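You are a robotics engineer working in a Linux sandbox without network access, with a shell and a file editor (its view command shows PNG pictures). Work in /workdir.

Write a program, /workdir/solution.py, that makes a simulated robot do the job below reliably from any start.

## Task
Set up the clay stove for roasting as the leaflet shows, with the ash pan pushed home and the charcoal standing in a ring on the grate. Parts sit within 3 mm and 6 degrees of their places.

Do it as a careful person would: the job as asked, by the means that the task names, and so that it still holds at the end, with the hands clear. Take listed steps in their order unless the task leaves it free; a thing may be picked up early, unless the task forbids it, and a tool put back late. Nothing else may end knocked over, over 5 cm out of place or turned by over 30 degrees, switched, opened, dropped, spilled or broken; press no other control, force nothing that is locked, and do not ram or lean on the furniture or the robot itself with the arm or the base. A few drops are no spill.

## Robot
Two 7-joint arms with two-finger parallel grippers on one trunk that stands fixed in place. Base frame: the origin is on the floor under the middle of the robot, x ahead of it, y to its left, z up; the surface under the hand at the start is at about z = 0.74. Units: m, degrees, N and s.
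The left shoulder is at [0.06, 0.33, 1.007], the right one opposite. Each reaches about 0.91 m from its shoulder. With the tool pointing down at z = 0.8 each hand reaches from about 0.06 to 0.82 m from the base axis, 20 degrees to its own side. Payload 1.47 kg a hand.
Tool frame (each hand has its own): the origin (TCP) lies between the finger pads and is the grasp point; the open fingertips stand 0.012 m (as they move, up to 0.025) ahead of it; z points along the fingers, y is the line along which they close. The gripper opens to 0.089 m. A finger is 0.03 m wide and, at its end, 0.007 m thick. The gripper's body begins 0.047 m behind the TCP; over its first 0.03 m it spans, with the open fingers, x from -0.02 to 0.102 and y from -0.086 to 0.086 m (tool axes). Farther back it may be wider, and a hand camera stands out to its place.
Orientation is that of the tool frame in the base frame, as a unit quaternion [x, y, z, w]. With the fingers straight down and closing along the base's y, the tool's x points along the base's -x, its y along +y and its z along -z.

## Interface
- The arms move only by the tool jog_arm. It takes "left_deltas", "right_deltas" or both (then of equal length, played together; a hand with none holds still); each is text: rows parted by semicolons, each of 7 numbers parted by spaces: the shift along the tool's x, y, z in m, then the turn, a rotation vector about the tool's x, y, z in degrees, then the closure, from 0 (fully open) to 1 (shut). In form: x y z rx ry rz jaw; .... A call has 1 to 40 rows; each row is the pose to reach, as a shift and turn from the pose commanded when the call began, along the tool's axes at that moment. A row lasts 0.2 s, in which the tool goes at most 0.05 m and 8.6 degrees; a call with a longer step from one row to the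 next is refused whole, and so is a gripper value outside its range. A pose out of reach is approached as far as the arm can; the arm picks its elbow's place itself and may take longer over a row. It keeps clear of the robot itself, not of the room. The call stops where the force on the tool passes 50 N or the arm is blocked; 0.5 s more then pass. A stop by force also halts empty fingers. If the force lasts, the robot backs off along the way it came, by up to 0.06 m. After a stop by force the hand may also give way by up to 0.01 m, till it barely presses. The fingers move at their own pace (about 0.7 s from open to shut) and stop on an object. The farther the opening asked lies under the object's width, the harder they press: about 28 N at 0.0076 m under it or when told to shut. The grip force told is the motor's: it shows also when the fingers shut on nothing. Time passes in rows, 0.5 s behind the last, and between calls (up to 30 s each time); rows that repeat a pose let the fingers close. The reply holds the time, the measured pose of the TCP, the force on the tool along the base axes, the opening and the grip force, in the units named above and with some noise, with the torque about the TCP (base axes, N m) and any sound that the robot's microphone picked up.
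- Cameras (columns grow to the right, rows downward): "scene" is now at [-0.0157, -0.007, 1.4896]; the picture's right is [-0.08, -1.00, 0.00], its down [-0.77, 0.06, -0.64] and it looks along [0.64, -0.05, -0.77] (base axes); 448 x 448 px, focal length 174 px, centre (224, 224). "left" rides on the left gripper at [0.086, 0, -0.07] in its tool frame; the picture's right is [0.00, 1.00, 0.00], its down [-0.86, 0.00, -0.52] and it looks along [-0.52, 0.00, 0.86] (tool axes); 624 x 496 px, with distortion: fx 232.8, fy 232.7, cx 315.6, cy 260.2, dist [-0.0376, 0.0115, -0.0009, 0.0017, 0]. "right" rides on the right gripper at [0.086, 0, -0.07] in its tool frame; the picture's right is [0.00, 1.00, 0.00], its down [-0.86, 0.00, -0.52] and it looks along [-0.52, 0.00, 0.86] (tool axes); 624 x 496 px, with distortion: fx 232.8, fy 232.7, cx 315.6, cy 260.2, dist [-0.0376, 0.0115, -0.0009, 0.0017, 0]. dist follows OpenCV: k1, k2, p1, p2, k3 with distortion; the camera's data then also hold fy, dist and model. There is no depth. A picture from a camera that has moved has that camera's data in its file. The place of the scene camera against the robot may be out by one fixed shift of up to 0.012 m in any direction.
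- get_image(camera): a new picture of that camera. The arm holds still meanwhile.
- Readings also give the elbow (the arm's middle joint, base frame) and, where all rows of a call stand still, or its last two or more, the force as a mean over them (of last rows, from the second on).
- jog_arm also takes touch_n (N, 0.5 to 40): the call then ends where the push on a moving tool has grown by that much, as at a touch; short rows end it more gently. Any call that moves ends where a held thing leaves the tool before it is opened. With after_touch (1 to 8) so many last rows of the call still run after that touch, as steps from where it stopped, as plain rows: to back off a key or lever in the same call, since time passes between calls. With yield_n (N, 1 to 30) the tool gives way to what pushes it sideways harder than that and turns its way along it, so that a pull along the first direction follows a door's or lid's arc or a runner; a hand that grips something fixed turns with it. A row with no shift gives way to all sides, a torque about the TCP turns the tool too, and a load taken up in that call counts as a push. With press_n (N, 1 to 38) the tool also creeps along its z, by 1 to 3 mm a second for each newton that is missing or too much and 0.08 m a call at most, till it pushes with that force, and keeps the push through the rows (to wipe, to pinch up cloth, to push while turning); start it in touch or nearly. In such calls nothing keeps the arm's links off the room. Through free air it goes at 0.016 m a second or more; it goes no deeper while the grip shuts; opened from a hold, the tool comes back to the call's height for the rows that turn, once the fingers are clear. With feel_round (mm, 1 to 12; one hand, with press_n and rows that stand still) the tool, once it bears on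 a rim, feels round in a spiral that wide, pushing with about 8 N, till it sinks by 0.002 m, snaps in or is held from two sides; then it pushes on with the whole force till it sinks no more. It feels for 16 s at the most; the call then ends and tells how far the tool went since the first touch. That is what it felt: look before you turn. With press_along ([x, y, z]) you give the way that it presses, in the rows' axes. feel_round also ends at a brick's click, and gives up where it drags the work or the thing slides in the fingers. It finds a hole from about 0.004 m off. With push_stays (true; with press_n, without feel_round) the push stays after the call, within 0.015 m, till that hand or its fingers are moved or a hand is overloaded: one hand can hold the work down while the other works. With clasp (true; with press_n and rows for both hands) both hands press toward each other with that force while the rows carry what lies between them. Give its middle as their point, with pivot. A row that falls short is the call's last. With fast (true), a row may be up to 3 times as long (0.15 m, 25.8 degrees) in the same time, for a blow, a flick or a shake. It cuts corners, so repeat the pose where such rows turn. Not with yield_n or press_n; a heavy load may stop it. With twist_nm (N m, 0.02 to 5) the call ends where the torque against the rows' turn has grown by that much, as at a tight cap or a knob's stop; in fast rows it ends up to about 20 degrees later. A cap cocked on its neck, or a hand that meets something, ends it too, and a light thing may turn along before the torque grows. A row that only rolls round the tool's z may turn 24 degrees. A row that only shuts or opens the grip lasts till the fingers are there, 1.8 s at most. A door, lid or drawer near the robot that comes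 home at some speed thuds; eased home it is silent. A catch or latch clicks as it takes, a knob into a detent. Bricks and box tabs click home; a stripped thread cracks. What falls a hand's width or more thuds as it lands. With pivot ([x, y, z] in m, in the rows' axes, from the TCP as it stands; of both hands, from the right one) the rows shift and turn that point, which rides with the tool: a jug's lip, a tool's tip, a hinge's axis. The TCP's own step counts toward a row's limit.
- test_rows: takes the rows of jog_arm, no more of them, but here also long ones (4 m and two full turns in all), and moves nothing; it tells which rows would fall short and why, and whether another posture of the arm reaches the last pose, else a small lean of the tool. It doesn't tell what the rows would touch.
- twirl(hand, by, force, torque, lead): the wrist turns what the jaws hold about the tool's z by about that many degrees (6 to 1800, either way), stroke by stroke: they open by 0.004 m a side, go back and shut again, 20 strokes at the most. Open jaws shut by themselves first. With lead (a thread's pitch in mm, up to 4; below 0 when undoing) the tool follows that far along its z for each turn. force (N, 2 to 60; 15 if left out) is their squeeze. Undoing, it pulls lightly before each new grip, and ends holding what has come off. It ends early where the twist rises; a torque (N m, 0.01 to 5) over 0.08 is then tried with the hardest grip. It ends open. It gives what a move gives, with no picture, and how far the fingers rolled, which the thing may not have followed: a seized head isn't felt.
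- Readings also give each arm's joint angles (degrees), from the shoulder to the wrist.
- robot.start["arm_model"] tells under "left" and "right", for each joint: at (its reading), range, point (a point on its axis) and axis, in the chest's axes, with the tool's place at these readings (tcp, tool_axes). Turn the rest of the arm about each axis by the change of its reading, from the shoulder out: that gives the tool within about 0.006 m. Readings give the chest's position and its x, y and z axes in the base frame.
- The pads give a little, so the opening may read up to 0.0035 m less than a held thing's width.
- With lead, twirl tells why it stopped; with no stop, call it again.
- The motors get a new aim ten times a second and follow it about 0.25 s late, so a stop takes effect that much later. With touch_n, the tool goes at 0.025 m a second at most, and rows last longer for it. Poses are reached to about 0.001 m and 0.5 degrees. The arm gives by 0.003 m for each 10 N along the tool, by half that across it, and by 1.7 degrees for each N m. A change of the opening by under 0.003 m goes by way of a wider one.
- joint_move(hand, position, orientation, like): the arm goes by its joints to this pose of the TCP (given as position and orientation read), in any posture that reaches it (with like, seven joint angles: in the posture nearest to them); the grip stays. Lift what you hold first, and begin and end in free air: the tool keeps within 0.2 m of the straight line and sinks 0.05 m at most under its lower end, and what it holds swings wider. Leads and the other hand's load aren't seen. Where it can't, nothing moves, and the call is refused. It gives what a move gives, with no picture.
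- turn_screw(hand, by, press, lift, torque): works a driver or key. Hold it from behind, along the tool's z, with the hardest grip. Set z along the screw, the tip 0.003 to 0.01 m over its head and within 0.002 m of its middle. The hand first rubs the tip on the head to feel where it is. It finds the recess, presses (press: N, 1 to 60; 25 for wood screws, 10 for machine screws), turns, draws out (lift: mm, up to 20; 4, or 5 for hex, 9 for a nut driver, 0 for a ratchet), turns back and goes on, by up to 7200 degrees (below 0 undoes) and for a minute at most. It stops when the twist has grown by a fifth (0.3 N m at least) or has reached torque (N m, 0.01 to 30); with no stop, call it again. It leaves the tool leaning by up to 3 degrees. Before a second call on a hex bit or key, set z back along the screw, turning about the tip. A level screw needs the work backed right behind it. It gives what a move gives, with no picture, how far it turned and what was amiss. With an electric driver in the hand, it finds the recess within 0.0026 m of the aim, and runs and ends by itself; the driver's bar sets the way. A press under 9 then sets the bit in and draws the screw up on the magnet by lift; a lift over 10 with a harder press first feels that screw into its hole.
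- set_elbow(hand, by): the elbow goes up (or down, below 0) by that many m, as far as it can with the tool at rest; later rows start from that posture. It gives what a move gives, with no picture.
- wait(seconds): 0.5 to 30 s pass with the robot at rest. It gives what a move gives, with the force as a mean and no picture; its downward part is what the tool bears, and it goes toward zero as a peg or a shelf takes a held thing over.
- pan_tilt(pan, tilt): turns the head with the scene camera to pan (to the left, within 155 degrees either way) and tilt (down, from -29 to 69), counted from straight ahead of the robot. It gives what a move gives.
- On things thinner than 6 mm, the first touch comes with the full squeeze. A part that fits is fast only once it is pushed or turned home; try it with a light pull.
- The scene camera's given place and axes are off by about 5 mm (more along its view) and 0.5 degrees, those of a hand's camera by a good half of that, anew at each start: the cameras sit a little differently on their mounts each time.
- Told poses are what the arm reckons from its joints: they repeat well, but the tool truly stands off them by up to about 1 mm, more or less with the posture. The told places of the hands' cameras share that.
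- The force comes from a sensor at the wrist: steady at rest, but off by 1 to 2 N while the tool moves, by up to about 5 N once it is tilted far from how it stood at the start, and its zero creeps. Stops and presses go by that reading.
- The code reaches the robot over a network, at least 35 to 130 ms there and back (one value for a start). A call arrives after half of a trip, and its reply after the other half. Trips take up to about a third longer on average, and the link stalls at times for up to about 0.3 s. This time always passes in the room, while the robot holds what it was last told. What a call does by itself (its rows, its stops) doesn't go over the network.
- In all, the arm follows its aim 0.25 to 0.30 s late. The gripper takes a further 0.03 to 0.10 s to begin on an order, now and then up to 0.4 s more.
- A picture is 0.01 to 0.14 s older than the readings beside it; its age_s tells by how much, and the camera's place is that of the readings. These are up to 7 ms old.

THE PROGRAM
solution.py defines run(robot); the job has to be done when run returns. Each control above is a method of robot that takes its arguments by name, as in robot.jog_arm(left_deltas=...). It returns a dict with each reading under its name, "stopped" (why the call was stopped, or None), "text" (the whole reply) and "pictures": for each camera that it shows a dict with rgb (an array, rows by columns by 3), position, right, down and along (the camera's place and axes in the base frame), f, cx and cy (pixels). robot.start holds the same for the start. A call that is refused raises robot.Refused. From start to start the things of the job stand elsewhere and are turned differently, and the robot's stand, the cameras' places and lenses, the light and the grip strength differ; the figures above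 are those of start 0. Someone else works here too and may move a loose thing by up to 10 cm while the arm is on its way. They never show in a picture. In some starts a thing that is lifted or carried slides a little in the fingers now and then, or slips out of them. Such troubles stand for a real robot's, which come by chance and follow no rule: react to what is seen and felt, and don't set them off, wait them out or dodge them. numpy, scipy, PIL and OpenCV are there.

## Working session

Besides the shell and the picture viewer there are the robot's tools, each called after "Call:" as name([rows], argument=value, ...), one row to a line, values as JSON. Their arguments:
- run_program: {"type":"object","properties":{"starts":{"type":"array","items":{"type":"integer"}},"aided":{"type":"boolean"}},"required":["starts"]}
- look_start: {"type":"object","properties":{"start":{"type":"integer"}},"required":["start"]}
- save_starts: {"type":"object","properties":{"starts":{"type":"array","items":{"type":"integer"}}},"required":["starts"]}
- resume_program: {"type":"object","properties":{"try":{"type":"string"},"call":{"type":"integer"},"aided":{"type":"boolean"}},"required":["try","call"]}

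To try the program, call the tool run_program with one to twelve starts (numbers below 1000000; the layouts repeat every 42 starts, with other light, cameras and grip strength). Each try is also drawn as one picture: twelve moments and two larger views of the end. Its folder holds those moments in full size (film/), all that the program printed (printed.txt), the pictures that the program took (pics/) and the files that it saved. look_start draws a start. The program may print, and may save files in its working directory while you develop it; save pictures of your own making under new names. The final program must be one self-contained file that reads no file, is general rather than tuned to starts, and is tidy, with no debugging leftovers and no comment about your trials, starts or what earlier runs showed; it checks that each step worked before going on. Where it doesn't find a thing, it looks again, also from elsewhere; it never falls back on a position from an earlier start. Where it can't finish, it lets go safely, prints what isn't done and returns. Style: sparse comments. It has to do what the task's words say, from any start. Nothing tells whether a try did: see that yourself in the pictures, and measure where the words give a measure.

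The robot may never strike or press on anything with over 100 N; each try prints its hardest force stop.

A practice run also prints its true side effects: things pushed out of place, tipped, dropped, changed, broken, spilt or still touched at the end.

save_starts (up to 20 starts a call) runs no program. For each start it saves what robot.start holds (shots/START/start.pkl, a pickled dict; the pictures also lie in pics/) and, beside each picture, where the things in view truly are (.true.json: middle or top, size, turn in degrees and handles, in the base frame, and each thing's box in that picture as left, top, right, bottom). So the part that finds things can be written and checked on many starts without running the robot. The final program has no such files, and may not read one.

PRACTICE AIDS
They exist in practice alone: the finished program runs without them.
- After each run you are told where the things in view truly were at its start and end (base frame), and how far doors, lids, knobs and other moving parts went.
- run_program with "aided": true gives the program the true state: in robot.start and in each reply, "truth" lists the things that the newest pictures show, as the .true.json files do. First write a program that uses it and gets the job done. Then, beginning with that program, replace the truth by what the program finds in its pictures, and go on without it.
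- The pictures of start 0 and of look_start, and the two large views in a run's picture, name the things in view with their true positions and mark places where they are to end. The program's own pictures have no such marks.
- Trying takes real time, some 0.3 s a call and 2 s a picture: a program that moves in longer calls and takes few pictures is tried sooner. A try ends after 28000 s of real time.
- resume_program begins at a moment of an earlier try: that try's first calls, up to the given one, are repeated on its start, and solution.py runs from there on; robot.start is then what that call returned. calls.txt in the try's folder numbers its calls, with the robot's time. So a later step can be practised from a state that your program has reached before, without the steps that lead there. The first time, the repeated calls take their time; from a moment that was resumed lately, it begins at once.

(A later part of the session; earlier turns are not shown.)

```bash
cd /workdir; wc -l src/*.py dev/*.py; cat src/s6_job.py
```

```text
   155 src/s0_head.py
   168 src/s1_arm.py
   199 src/s2_view.py
   194 src/s3_things.py
   219 src/s4_survey.py
   480 src/s5_plan.py
   360 src/s6_job.py
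    50 dev/base.py
    15 dev/base2.py
    36 dev/base3.py
    28 dev/e1.py
    51 dev/e2.py
    54 dev/e3.py
    62 dev/e4.py
    78 dev/e5.py
    34 dev/e6.py
    22 dev/e7.py
     9 dev/exp_head.py
    16 dev/exp_wedge.py
    20 dev/exp_wedge2.py
    33 dev/inject.py
    51 dev/kin.py
    78 dev/rec.py
     8 dev/resume.py
  2420 total


# ---------------------------------------------------------------- the job

CAMERA = np.array([0.086, 0.0, -0.07])
PARKING = ((0.28, 0.58, 1.15), -90, 0)
ROUNDS = ([((0.42, 0.15, 1.15), 150, -20), ((0.74, 0.06, 1.16), 158, -25), ((0.74, 0.40, 1.16), 180, -25), PARKING],
          [((0.45, 0.48, 1.17), -90, -10), ((0.48, 0.12, 1.14), 90, -10), ((0.82, 0.20, 1.16), 170, -30), PARKING],
          [((0.30, 0.05, 1.13), 130, -25), ((0.60, -0.05, 1.16), 145, -25), ((0.65, 0.55, 1.15), -160, -25), PARKING])
DOOR_TRIES = [(0, up) for up in (0, 4, 8, 12, 16, -2.5)] + [(way * side, up) for side, up in ((2.5, 0), (2.5, 6), (4.5, 1)) for way in (1, -1)]
SEEN_SEATED = {PAN: handle_edges, BRIQUETTE: briquette_top, REST: rest_top}


def lookout(arm, eye, yaw, pitch):
    """The tool's pose for a camera place that is given for the left arm."""
    return tool_pose(np.multiply(eye, (1, arm.side, 1)), arm.side * yaw, pitch) @ frame(-CAMERA)


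def holding(arm, grip):
    return max(0.0012, grip.width - 0.007) < arm.width < grip.width + 0.007


def misfit(thing, seat_pose):
    """How far a part is from its seat, as a share of what is allowed."""
    turn = 0 if thing.kind is REST else wrap(thing.yaw - yaw_of(seat_pose), thing.kind.period)
    return max(apart(thing.place, seat_pose[:3, 3]) / 0.003, abs(turn) / 6)


class Job:
    def __init__(self, robot):
        self.robot = robot
        self.arms = [Arm(robot, name) for name in ('left', 'right')]
        self.world = World(self.arms)
        self.attempts = Counter()
        self.stove_seen_by = None
        self.setbacks = 0

    def park(self, arm):
        pose = lookout(arm, *PARKING)
        if not np.allclose(arm.pose, pose):
            arm.rise()
            arm.travel(pose)

    def use(self, arm):
        for other in self.arms:
            if other is not arm:
                self.park(other)
        arm.rise()

    def overlook(self, arm, place):
        """A picture from straight above a place."""
        self.use(arm)
        arm.grip(FULL_WIDTH)
        poses = [tool_pose((*place[:2], TRAVEL + 0.1), yaw, -25) @ frame(-CAMERA) for yaw in range(0, 360, 15)]
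        arm.travel(min(poses, key=lambda pose: strain(arm, pose) - pose[:3, 1] @ arm.pose[:3, 1]))
        return arm.look()

    def survey(self):
        """Finds everything anew, looking from further places while something is missing."""
        world = self.world
        views = {arm: [] if arm.seats else [arm.look(self.robot.start['pictures'][arm.name])] for arm in self.arms}
        for count, lookouts in enumerate(ROUNDS):
            for arm in self.arms:
                self.use(arm)
                arm.grip(FULL_WIDTH)
                for place in lookouts:
                    arm.travel(lookout(arm, *place))
                    views[arm].append(arm.look())
                if not arm.calibrated:
                    arm.mount, arm.calibrated = calibrate(views[arm])[0], True
                    for view in views[arm]:
                        view.remount(arm.mount)
            if count < min(self.setbacks // 2, len(ROUNDS) - 1):
                continue
            survey = Survey([view for arm in self.arms for view in views[arm]])
            if not self.find_stove(survey):
                continue
            survey.hide(world.stove)
            leaflet = survey.leaflet()
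            if leaflet:
                survey.hide(leaflet)
            world.fixtures = survey.find_trays() + ([leaflet] if leaflet else [])
            if self.find_parts(survey, 0.7 - 0.05 * count) and leaflet:
                return
        if world.stove is None:
            raise Trouble('the stove was not found')

    def find_stove(self, survey):
        world = self.world
        stove = survey.stove(world.stove.yaw if world.stove else 0, world.bare_pins())
        if stove is None:
            return False
        for arm in sorted(self.arms, key=lambda arm: apart(arm.shoulder, stove.place)):
            if world.stove:
                break
            view = self.overlook(arm, stove.place)
            world.stove = facing_door(refit(stove, [view], SNUG, (4, 2))[0], view)
            stove, self.stove_seen_by = world.stove or stove, arm
        else:
            if world.stove is None:
                return False
        world.stove = stove
        return True

    def find_parts(self, survey, least):
        """Lists the parts that are not seated yet, and tells whether none is missing."""
        world = self.world
        world.loose = []
        if any(self.attempts[seat] for seat in SEATS):
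            self.inspect(min(self.arms, key=lambda arm: apart(arm.shoulder, world.stove.place)))
        wanted = Counter(seat.kind for seat in world.vacant()) - Counter(thing.kind for thing in world.loose)
        for kind, find in ((PAN, survey.pan), (GRATE, survey.grate), (GRILL, survey.grill)):
            thing, share = find() if wanted[kind] else (None, 0)
            if share > least - 0.22:
                world.loose.append(thing)
        for kind in (REST, BRIQUETTE):
            for thing, share in survey.pieces(kind) if wanted[kind] else ():
                taken = np.vstack([other.bulks() for other in world.things() if other.kind not in (TRAY, GRILL)])
                if wanted[kind] and share > least and beside(thing.middle()[None, :2] @ (1, 1j), taken).min() > 0.003:
                    world.loose.append(thing)
                    wanted[kind] -= 1
        return len(world.loose) == len(world.vacant())

    def see_stove(self, arm, view, screens=()):
        world = self.world
        pins = world.bare_pins()
        screens = [*screens, *(world.sitting(seat) for seat in world.seated if seat.kind in (REST, GRILL))]
        screens = [Thing(GRILL_METAL, screen.pose) if screen.kind is GRILL else screen for screen in screens]
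        stove, share = refit(world.stove, [view], (0.003, 0.003, 0, 0, 0, 0.02 if pins else 0), (8, 4, 2), screens,
                             lambda eye: stove_edges(eye, pins))
        if share < 0.4:
            raise Trouble('the stove is not where it was')
        world.stove, self.stove_seen_by = stove, arm

    def inspect(self, arm, newest=None):
        """Looks into the stove and notes which of the uppermost parts sit well, and which have to be set again."""
        world = self.world
        tried = [seat for seat in SEATS if self.attempts[seat]]
        kind = tried[-1].kind
        view = self.overlook(arm, carried(world.stove.pose, np.array([0, -0.08 if kind is PAN else 0, 0])))
        self.see_stove(arm, view)
        seats = [seat for seat in tried if seat.kind in ((BRIQUETTE, REST) if kind is REST else (kind,))]
        world.loose = [thing for thing in world.loose if world.seat_under(thing) not in seats]
        for seat in seats:
            sitting = world.sitting(seat)
            leeway = (0.004, 0.004, 0, 0, 0, 0 if seat.kind in (PAN, REST) else 0.15)
            thing, share = refit(sitting, [view], leeway, (6, 3, 2), edges=SEEN_SEATED.get(seat.kind))
            present = share > (0.3 if seat in world.seated else 0.65)
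            allowed = 0.92 if seat in world.seated and seat is not newest else min(0.92, 0.5 + 0.12 * self.attempts[seat])
            world.seated.discard(seat)
            if present and misfit(thing, sitting.pose) < allowed:
                world.seated.add(seat)
            elif present:
                world.loose.append(thing)

    def take(self, move):
        """Grips a thing where a close look shows it and returns it, or None if it turns out to be the other way up."""
        arm, grip, thing = move.arm, move.grip, move.thing
        self.use(arm)
        arm.grip(opening_for(grip, thing))
        arm.descend(thing.pose @ grip.pose, HOVER, TABLE + 0.2)
        view = arm.look()
        if thing.kind is STOVE:
            self.see_stove(arm, view)
            thing = self.world.stove
        else:
            inside = thing.place[2] > TRAY_RIM + 0.03 or self.world.in_door(thing)
            turns = (0, 20, -20) if thing.kind is BRIQUETTE and not thing.lying else (0,)
            leeway = (0.004, 0.004, 0.002 * thing.lying, 0, 0, 0 if thing.kind is REST and not thing.lying else 0.1)
            fits = [refit(Thing(thing.kind, thing.pose @ upright((0, 0, 0), turn)), [view], leeway, (12, 6, 3, 2),
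                          edges=SEEN_SEATED.get(thing.kind) if inside else None) for turn in turns]
            thing, share = max(fits, key=lambda fitted: fitted[1])
            if share < 0.45:
                raise Trouble(f'the {thing.kind.name} is not where it was')
            if thing.kind is REST and not inside and hole_down(thing, [view], [view.free]) is not thing:
                self.world.listed(move.thing).pose = thing.pose @ end_over_end(REST)
                return None
        target = thing.pose @ grip.pose
        if arm.probe(4, shifted(target, (HOVER - 0.005) * UP), target) and arm.pose[2, 3] > target[2, 3] + 0.004:
            raise Trouble(f'the fingers met something over the {thing.kind.name}')
        arm.grip(0)
        if not holding(arm, grip):
            raise Trouble(f'the fingers missed the {thing.kind.name}')
        return thing

    def drag(self, move):
        arm, world = move.arm, self.world
        stove = self.take(move)
        end = blend(stove.pose, move.goal, 1.07)
        count = math.ceil(max(apart(stove.place, end[:3, 3]) / 0.008, abs(wrap(yaw_of(end) - stove.yaw)) / 3))
        try:
            arm.follow([blend(stove.pose, end, step / count) @ move.grip.pose for step in range(1, count + 1)])
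        finally:
            world.stove = Thing(STOVE, upright((*move.goal[:2, 3], TABLE), yaw_of(arm.pose @ inverse(move.grip.pose))))
        arm.grip(move.grip.width + SPARE)
        if not self.find_stove(Survey([self.overlook(arm, move.goal[:3, 3])])):
            raise Trouble('the stove is not where it was dragged to')
        self.stove_seen_by = arm
        world.failures.clear()

    def in_hand(self, move, held, view):
        """The pose in the tool's frame of the thing that it holds, as the picture shows it."""
        kind, best, most = move.thing.kind, held, 0.35
        slides = [way * length for length in (0.005, 0.01, 0.015) for way in (UP, -view.tool[2, :3])]
        for slide in [np.zeros(3), *slides]:
            guess = shifted(held, slide)
            values, share = fit([view], handle_end if kind is PAN else kind.edges, lambda x, view: view.tool @ twist(x) @ guess,
                                (0.001, 0.0004, 0.003, 0.003, 0.006, 0.03 if kind is GRATE else 0.003), (8, 4, 2))
            if share > most:
                best, most = twist(values) @ guess, share + 0.05
        return best

    def set_down(self, move, held):
        """Carries the held thing over its goal, takes a last look and lowers it."""
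        arm, seat, goal, world = move.arm, move.seat, move.goal, self.world
        kind = move.thing.kind
        arm.descend(goal @ move.grip.pose, hover_over(kind, goal, seat), TABLE + 0.24)
        if not holding(arm, move.grip):
            raise Trouble(f'the {kind.name} slipped out')
        if seat:
            view = arm.look()
            held = self.in_hand(move, held, view)
            local = inverse(world.stove.pose) @ goal
            self.see_stove(arm, view, [Thing(kind, view.tool @ held)])
            goal = world.stove.pose @ local
        self.lower(move, goal @ inverse(held))

    def lower(self, move, target):
        """Feels the way down to the tool's target and lets go once the held thing stands there."""
        arm, kind = move.arm, move.thing.kind
        above = shifted(target, max(0.003, arm.pose[2, 3] - target[2, 3] - 0.005) * UP)
        touched = arm.probe(3, above, shifted(target, -0.012 * UP))
        if touched and arm.pose[2, 3] > target[2, 3] + 0.0025:
            touched = arm.probe(5, shifted(target, -0.012 * UP))
        on_pin = move.seat and kind is REST
        if on_pin and touched and arm.pose[2, 3] > target[2, 3] + 0.0025:
            arm.feel_home()
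        if not touched or arm.pose[2, 3] > target[2, 3] + (0.0035 if on_pin else 0.012):
            raise Trouble(f'the {kind.name} did not come down on its place')
        arm.grip(move.grip.width + PLAY)
        arm.rise()

    def push_in(self, move, held, inside):
        """Feeds the held pan's nose through the door, levels the pan on the sill and pushes it to its stop."""
        arm, grip = move.arm, move.grip
        home = self.world.sitting(move.seat).pose
        if not inside:
            arm.descend(home @ PAN_ENTRY @ grip.pose, HOVER, TABLE + 0.24)
            held = self.in_hand(move, held, arm.look())
            entry = home @ PAN_ENTRY @ inverse(held)
            if not holding(arm, grip) or (arm.probe(4, entry) and arm.pose[2, 3] > entry[2, 3] + 0.016):
                raise Trouble('the ash pan did not get to the door')

        def depth():
            return (inverse(home) @ arm.pose @ held)[1, 3]

        for goal, enough in ((-0.1, -0.104), (0.008, -0.004)):
            for side, up in DOOR_TRIES:
                stations = [home @ frame((side / 1000, y, up / 1000)) @ PAN_LIFT @ inverse(held) for y in (depth(), max(depth(), goal))]
                arm.probe(4, *stations)
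                if depth() > enough:
                    break
                arm.slide(shifted(arm.pose, -0.008 * home[:3, 1]))
            else:
                arm.slide(shifted(arm.pose, (PAN_ENTRY[1, 3] - depth()) * home[:3, 1]))
                raise Trouble('the ash pan did not go in')
            arm.slide(home @ frame((side / 1000, depth() - 0.003, 0)) @ inverse(held))
            lag = (arm.pose - arm.measured)[:3, 3] @ home[:3, 0]
            arm.slide(shifted(arm.pose, PAN_LIFT[:3, 3] if goal < 0 else lag * home[:3, 0]))
        arm.probe(3, shifted(arm.pose, 0.007 * home[:3, 1]))
        arm.grip(grip.width + PLAY)
        arm.slide(arm.pose @ frame((0, 0, -0.03)))

    def carry(self, move):
        arm, world, kind = move.arm, self.world, move.thing.kind
        inside = world.in_door(move.thing) or (move.seat is not None and move.seat is world.seat_under(move.thing))
        if move.seat and kind in (PAN, GRATE, GRILL) and self.stove_seen_by is not arm and (kind is PAN or not inside):
            local = inverse(world.stove.pose) @ move.goal
            self.see_stove(arm, self.overlook(arm, world.stove.place))
            move = move._replace(goal=world.stove.pose @ local)
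        thing = self.take(move)
        if thing is None:
            return
        held = inverse(arm.pose) @ thing.pose
        if world.leans(move.thing) and not thing.lying and arm.heft() > 2.5:
            world.wedged.append(thing.place)
            raise Trouble(f'the {kind.name} is stuck fast')
        self.attempts[move.seat] += 1
        try:
            if not inside:
                arm.rise(hover_over(kind, thing.pose, None))
            if not holding(arm, move.grip):
                raise Trouble(f'the {kind.name} slipped out')
            if kind is PAN and move.seat:
                self.push_in(move, held, inside)
            elif inside:
                arm.slide(shifted(arm.pose, 0.003 * UP))
                self.lower(move, thing.pose @ inverse(move.thing.pose) @ move.goal @ inverse(held))
            else:
                self.set_down(move, held)
        except Trouble:
            if arm.opening == 0 and holding(arm, move.grip) and not inside:
                arm.rise()
                self.set_down(move._replace(goal=thing.pose, seat=None), held)
            raise
        world.loose.remove(world.listed(move.thing))
        if move.seat:
            world.seated.add(move.seat)
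            self.inspect(arm, move.seat)
        else:
            world.loose.append(Thing(kind, move.goal))

    def let_go(self):
        for arm in self.arms:
            if arm.opening == 0:
                if arm.width > 0.002:
                    arm.probe(3, shifted(arm.pose, (TABLE + 0.025 - arm.pose[2, 3]) * UP))
                arm.grip(min(FULL_WIDTH, arm.width + SPARE))
            arm.rise()

    def work(self):
        world, fresh, known = self.world, False, False
        for _ in range(45):
            move = None
            try:
                if not known:
                    self.let_go()
                    self.survey()
                    fresh = known = True
                if not world.vacant():
                    return
                move = world.next_move()
                if move is None and fresh:
                    return
                if move is None:
                    raise Trouble(f'there is no way on with the {world.vacant()[0].kind.name}')
                fresh = False
                (self.drag if move.thing.kind is STOVE else self.carry)(move)
                self.setbacks = 0
            except Trouble as trouble:
                print(f'Looking again, as {trouble}.')
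                known = False
                self.setbacks += 1
                if move:
                    world.failures[move.arm, move.grip] += 0.7 * self.setbacks
                if self.setbacks > 5:
                    return


def run(robot):
    job = Job(robot)
    job.work()
    try:
        job.let_go()
        for arm in job.arms:
            job.park(arm)
    except Trouble as trouble:
        print(f'The hands could not be parked: {trouble}.')
    missing = Counter(seat.kind.name for seat in job.world.vacant())
    print('Not in place: ' + ', '.join(f'{count} {name}' for name, count in missing.items()) if missing else 'The stove is set up.')
```

```bash
cd /workdir; cat src/s3_things.py; cat dev/inject.py
```

```text
# ---------------------------------------------------------------- the things

@dataclass(frozen=True, eq=False)
class Kind:
    """A sort of thing, in a frame at the middle of its foot.

    period is the turn after which it looks the same, solids are its convex parts, and bulks are upright
    obstacles around it: rows of two ends on top, a radius and, for a ring wall, the ring's radius.
    """
    name: str
    period: float
    edges: Callable
    solids: list
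    bulks: list


@dataclass(eq=False)
class Thing:
    kind: Kind
    pose: np.ndarray

    @property
    def place(self):
        return self.pose[:3, 3]

    @property
    def yaw(self):
        return yaw_of(self.pose)

    @property
    def lying(self):
        return tilt_of(self.pose) > 50

    def solids(self):
        return [carried(self.pose, solid) for solid in self.kind.solids]

    def middle(self):
        return self.solids()[0].mean(0)

    def top(self):
        return np.vstack(self.solids())[:, 2].max()

    def bulks(self):
        rows = np.array(self.kind.bulks, float)
        a, b = carried(self.pose, rows[:, :3]), carried(self.pose, rows[:, 3:6])
        tops = np.full(len(rows), self.top()) if self.lying else b[:, 2]
        return np.c_[a[:, :2], b[:, :2], rows[:, 6:], tops]


def block(outline, z0, z1):
    return np.vstack([at_height(outline, z0), at_height(outline, z1)])


def post(radius, top, centre=(0, 0), ring=0.0):
    return (*centre, top, *centre, top, radius, ring)


def bar(start, end, radius, top):
    return (*start, top, *end, top, radius, 0)


PINS = polygon(0.0875, 3, 90)
HEXAGON = polygon(0.0178, 6, 30)
BORE = loop(polygon(0.0039, 12), 0.0547, DARK)
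HANDLE = rectangle(-0.0087, 0.0087, -0.0885, -0.0637)
PAN_BODY = rectangle(-0.028, 0.028, -0.031, 0.089)
PAN_MOUTH = loop(rectangle(-0.0251, 0.0251, -0.0281, 0.0862), 0.0254, DARK)
GRATE_HOLES = np.vstack([loop(polygon(0.0033, 8, 0, hole), 0.0128, DARK)
                         for hole in np.vstack([polygon(0.024, 6), polygon(0.0468, 12)])])
GRILL_RING = np.vstack([loop(polygon(0.0981, 48), 0.0026, EITHER), loop(polygon(0.079, 48), 0.002, EITHER)])
GRILL_BARS = np.arange(-4, 5) * 0.017
GRILL_TAB = block(rectangle(-0.016, 0.016, -0.004, 0.004), 0, 0.028)
TRAY_OUTLINE = rectangle(-0.128, 0.128, -0.168, 0.168)
BOARD = np.array([[-0.208, -0.075, 0.002], [0.208, -0.075, 0.002], [0.208, 0.075, 0.265], [-0.208, 0.075, 0.265]])


def stove_edges(eye, pins=PINS):
    return np.vstack([loop(polygon(0.0776, 60), 0.1498, DARK), prism(polygon(0.0984, 60), 0.1325, 0.148, eye, CLAY)] +
                     [prism(polygon(0.0037, 8, 0, pin), 0.150, 0.159, eye, PLAIN) for pin in pins])


def pan_edges(eye):
    return np.vstack([PAN_MOUTH if eye[2] > 0.045 else prism(PAN_BODY, 0, 0.026, eye, EITHER), handle_edges(eye)])


def grate_edges(eye):
    return np.vstack([prism(polygon(0.0636, 48), 0.004, 0.013, eye, CLAY), GRATE_HOLES])


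def briquette_edges(eye):
    outline = prism(HEXAGON, 0, 0.0547, eye, DARK)
    return np.vstack([outline, BORE]) if 0.08 < eye[2] < 0.2 else outline


def briquette_top(eye):
    return np.vstack([loop(HEXAGON, 0.0547, COAL), BORE])


def handle_edges(eye):
    return prism(HANDLE, 0.0023, 0.0257, eye, CLAY)


def handle_end(eye):
    return prism(HANDLE.clip(max=(1, -0.088)), 0.0023, 0.0262, eye, CLAY)


def rest_edges(eye):
    edges = prism(polygon(0.012, 20), 0, 0.0236, eye, CLAY)
    edges[:, [0, 1, 3, 4]] *= 1 - 4.6 * edges[:, [2, 2, 5, 5]]
    return edges


def rest_top(eye):
    edges = rest_edges(eye)
    return edges[edges[:, 2] > 0.02]


def grill_edges(eye):
    rows = [GRILL_RING]
    for y in GRILL_BARS:
        x = math.sqrt(0.074 ** 2 - y ** 2)
        rows += [lines((-x, y + side * 0.0018, 0.003), (x, y + side * 0.0018, 0.003), (0, side, 0), EITHER) for side in (1, -1)]
    return np.vstack(rows)


def tray_edges(eye):
    return loop(TRAY_OUTLINE, 0.0134, DARK)


def leaflet_edges(eye):
    ends = np.roll(BOARD, -1, 0)
    return lines(BOARD, ends, (BOARD + ends) / 2 - BOARD.mean(0), EITHER)


STOVE = Kind('stove', 360, stove_edges,
             [np.vstack([at_height(polygon(0.075, 24), 0), block(polygon(0.0995, 24), 0.13, 0.15)])],
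             [post(0.011, 0.150, ring=0.088), post(0.077, 0.075)] + [post(0.004, 0.162, pin) for pin in PINS])
PAN = Kind('ash pan', 360, pan_edges, [block(PAN_BODY, 0, 0.026), block(HANDLE, 0.002, 0.026)],
           [bar((x, -0.022), (x, 0.08), 0.0105, 0.026) for x in (-0.018, 0, 0.018)] + [bar((0, -0.082), (0, -0.03), 0.01, 0.026)])
GRATE = Kind('grate', 60, grate_edges, [block(polygon(0.064, 24), 0, 0.013), block(polygon(0.009, 8), 0.013, 0.034)],
             [post(0.064, 0.013), post(0.009, 0.034)])
BRIQUETTE = Kind('briquette', 60, briquette_edges, [block(HEXAGON, 0, 0.055)], [(0, 0, 0, 0, 0, 0.055, 0.0175, 0)])
REST = Kind('pot rest', 20, rest_edges, [block(polygon(0.0123, 12), 0, 0.024)], [(0, 0, 0, 0, 0, 0.024, 0.0125, 0)])
GRILL = Kind('grill', 180, grill_edges, [block(polygon(0.098, 24), 0, 0.004), GRILL_TAB],
             [post(0.098, 0.004), bar((-0.013, 0), (0.013, 0), 0.005, 0.028)])
GRILL_METAL = replace(GRILL, solids=[GRILL_TAB] + [block(rectangle(-0.07, 0.07, y - 0.002, y + 0.002), 0, 0.004) for y in GRILL_BARS] +
                      [block(np.vstack([polygon(radius, 24)[[k - 1, k]] for radius in (0.079, 0.098)]), 0, 0.004) for k in range(24)])
TRAY = Kind('tray', 180, tray_edges, [block(TRAY_OUTLINE, 0, 0.014)],
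            [bar(a, b, 0.005, 0.014) for a, b in zip(0.975 * TRAY_OUTLINE, 0.975 * np.roll(TRAY_OUTLINE, 1, 0))] +
            [bar((x, -0.125), (x, 0.125), 0.042, 0.005) for x in (-0.08, -0.027, 0.027, 0.08)])
LEAFLET = Kind('leaflet', 360, leaflet_edges, [np.vstack([BOARD, at_height(BOARD[2:, :2], 0)])],
               [bar((-0.21, y), (0.21, y), 0.015, 0.265 * (y + 0.09) / 0.15) for y in np.arange(-0.07, 0.075, 0.02)])


def tipped(kind, axis, angle):
    """The pose of a thing that is tipped about a level axis and rests on the floor, its middle over the origin."""
    axes = spin(axis, math.radians(angle))
    corners = kind.solids[0] @ axes.T
    return frame((*-corners.mean(0)[:2], -corners[:, 2].min()), axes)


def end_over_end(kind):
    return tipped(kind, (1, 0, 0), 180)


def halfway(kind):
    """The pose from which one tipping stands a thing up: on its side or, for the pan, on its nose."""
    return tipped(kind, (1, 0, 0), -90) if kind is PAN else tipped(kind, (0, 1, 0), 90)


PAN_ON_TABLE = [tipped(PAN, (0, 1, 0), angle) for angle in (0, 180, 90, -90)]


def refit(thing, views, leeway, reaches, screens=(), edges=None):
    """The thing where these pictures show it, and how well it fits; screens are things that hide parts of them."""
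    masks = [view.free & (1 - view.cover([solid for screen in screens for solid in screen.solids()])) for view in views]
    values, share = fit(views, edges or thing.kind.edges, lambda x, view: nudged(thing.pose, x), leeway, reaches, masks)
    return Thing(thing.kind, nudged(thing.pose, values)), share


def hole_down(rest, views, masks):
    """The pot rest, turned end over end if the pictures show its hole at the top or its foot without one."""
    other = Thing(REST, rest.pose @ end_over_end(REST))
    rings = at_height(np.vstack([polygon(0.002, 8), polygon(0.0085, 8)]), 0)
    evidence = 0.0
    for (view, mask), (end, sign) in itertools.product(zip(views, masks), ((rest, 1), (other, -1))):
        eye = carried(inverse(end.pose), view.eye)
        pixels = view.project(carried(end.pose, rings))[None]
        if unit(eye)[2] < -0.4 and view.read(mask, pixels, False).all():
            light = view.read(view.colours, pixels)[0, :, 0] + 5
            evidence += sign * (0.82 - light[:8].mean() / np.median(light[8:])) * (unit(eye)[2] / np.linalg.norm(eye)) ** 2
    return other if evidence < 0 else rest


# ---- fault injection
_rng = np.random.default_rng(int(time.time()) % 1000)
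def _err(size, turn):
    return np.r_[size * heading(_rng.uniform(0, 360)), 0, 0, math.radians(turn) * _rng.choice([-1, 1])]
_ERR = {1: _err(0, 7), 2: _err(0.0035, 0), 4: _err(0, 7), 6: _err(0.003, 2), 7: _err(0.003, 0), 11: _err(*[(0.004, 0), (0, 7)][_rng.integers(2)])}
_lower = Job.lower
def _lower2(self, move, target):
    i = SEATS.index(move.seat) if move.seat else None
    if i in _ERR:
        e = _ERR.pop(i); _t('INJECT', i, np.round(e, 4)); target = nudged(target, e)
    _lower(self, move, target)
Job.lower = _lower2
_work = Job.work
def _work2(self):
    try:
        self.survey(); W = self.world
        standing, lying, inverted = attitudes(REST)
        rests = sorted((t for t in W.loose if t.kind is REST), key=lambda t: apart(t.place, (0.5, -0.3)))
        for rest, steps in zip(rests, (2, 1)):
            for step in range(steps):
                if step == 0:
                    mv = W.transfer(rest, [Thing(REST, rest.pose @ upright((0, 0, 0), a)) for a in range(0, 360, 30)], TIPPING[REST], lying, [])
                else:
                    mv = W.transfer(rest, [rest], inverted.tipping, inverted, [])
                _t('INJECT tip', mv and _p(mv.goal))
                if mv:
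                    self.carry(mv); rest = W.loose[-1]
    except Trouble as e:
        _t('INJECT trouble', e)
    _work(self)
Job.work = _work2
```

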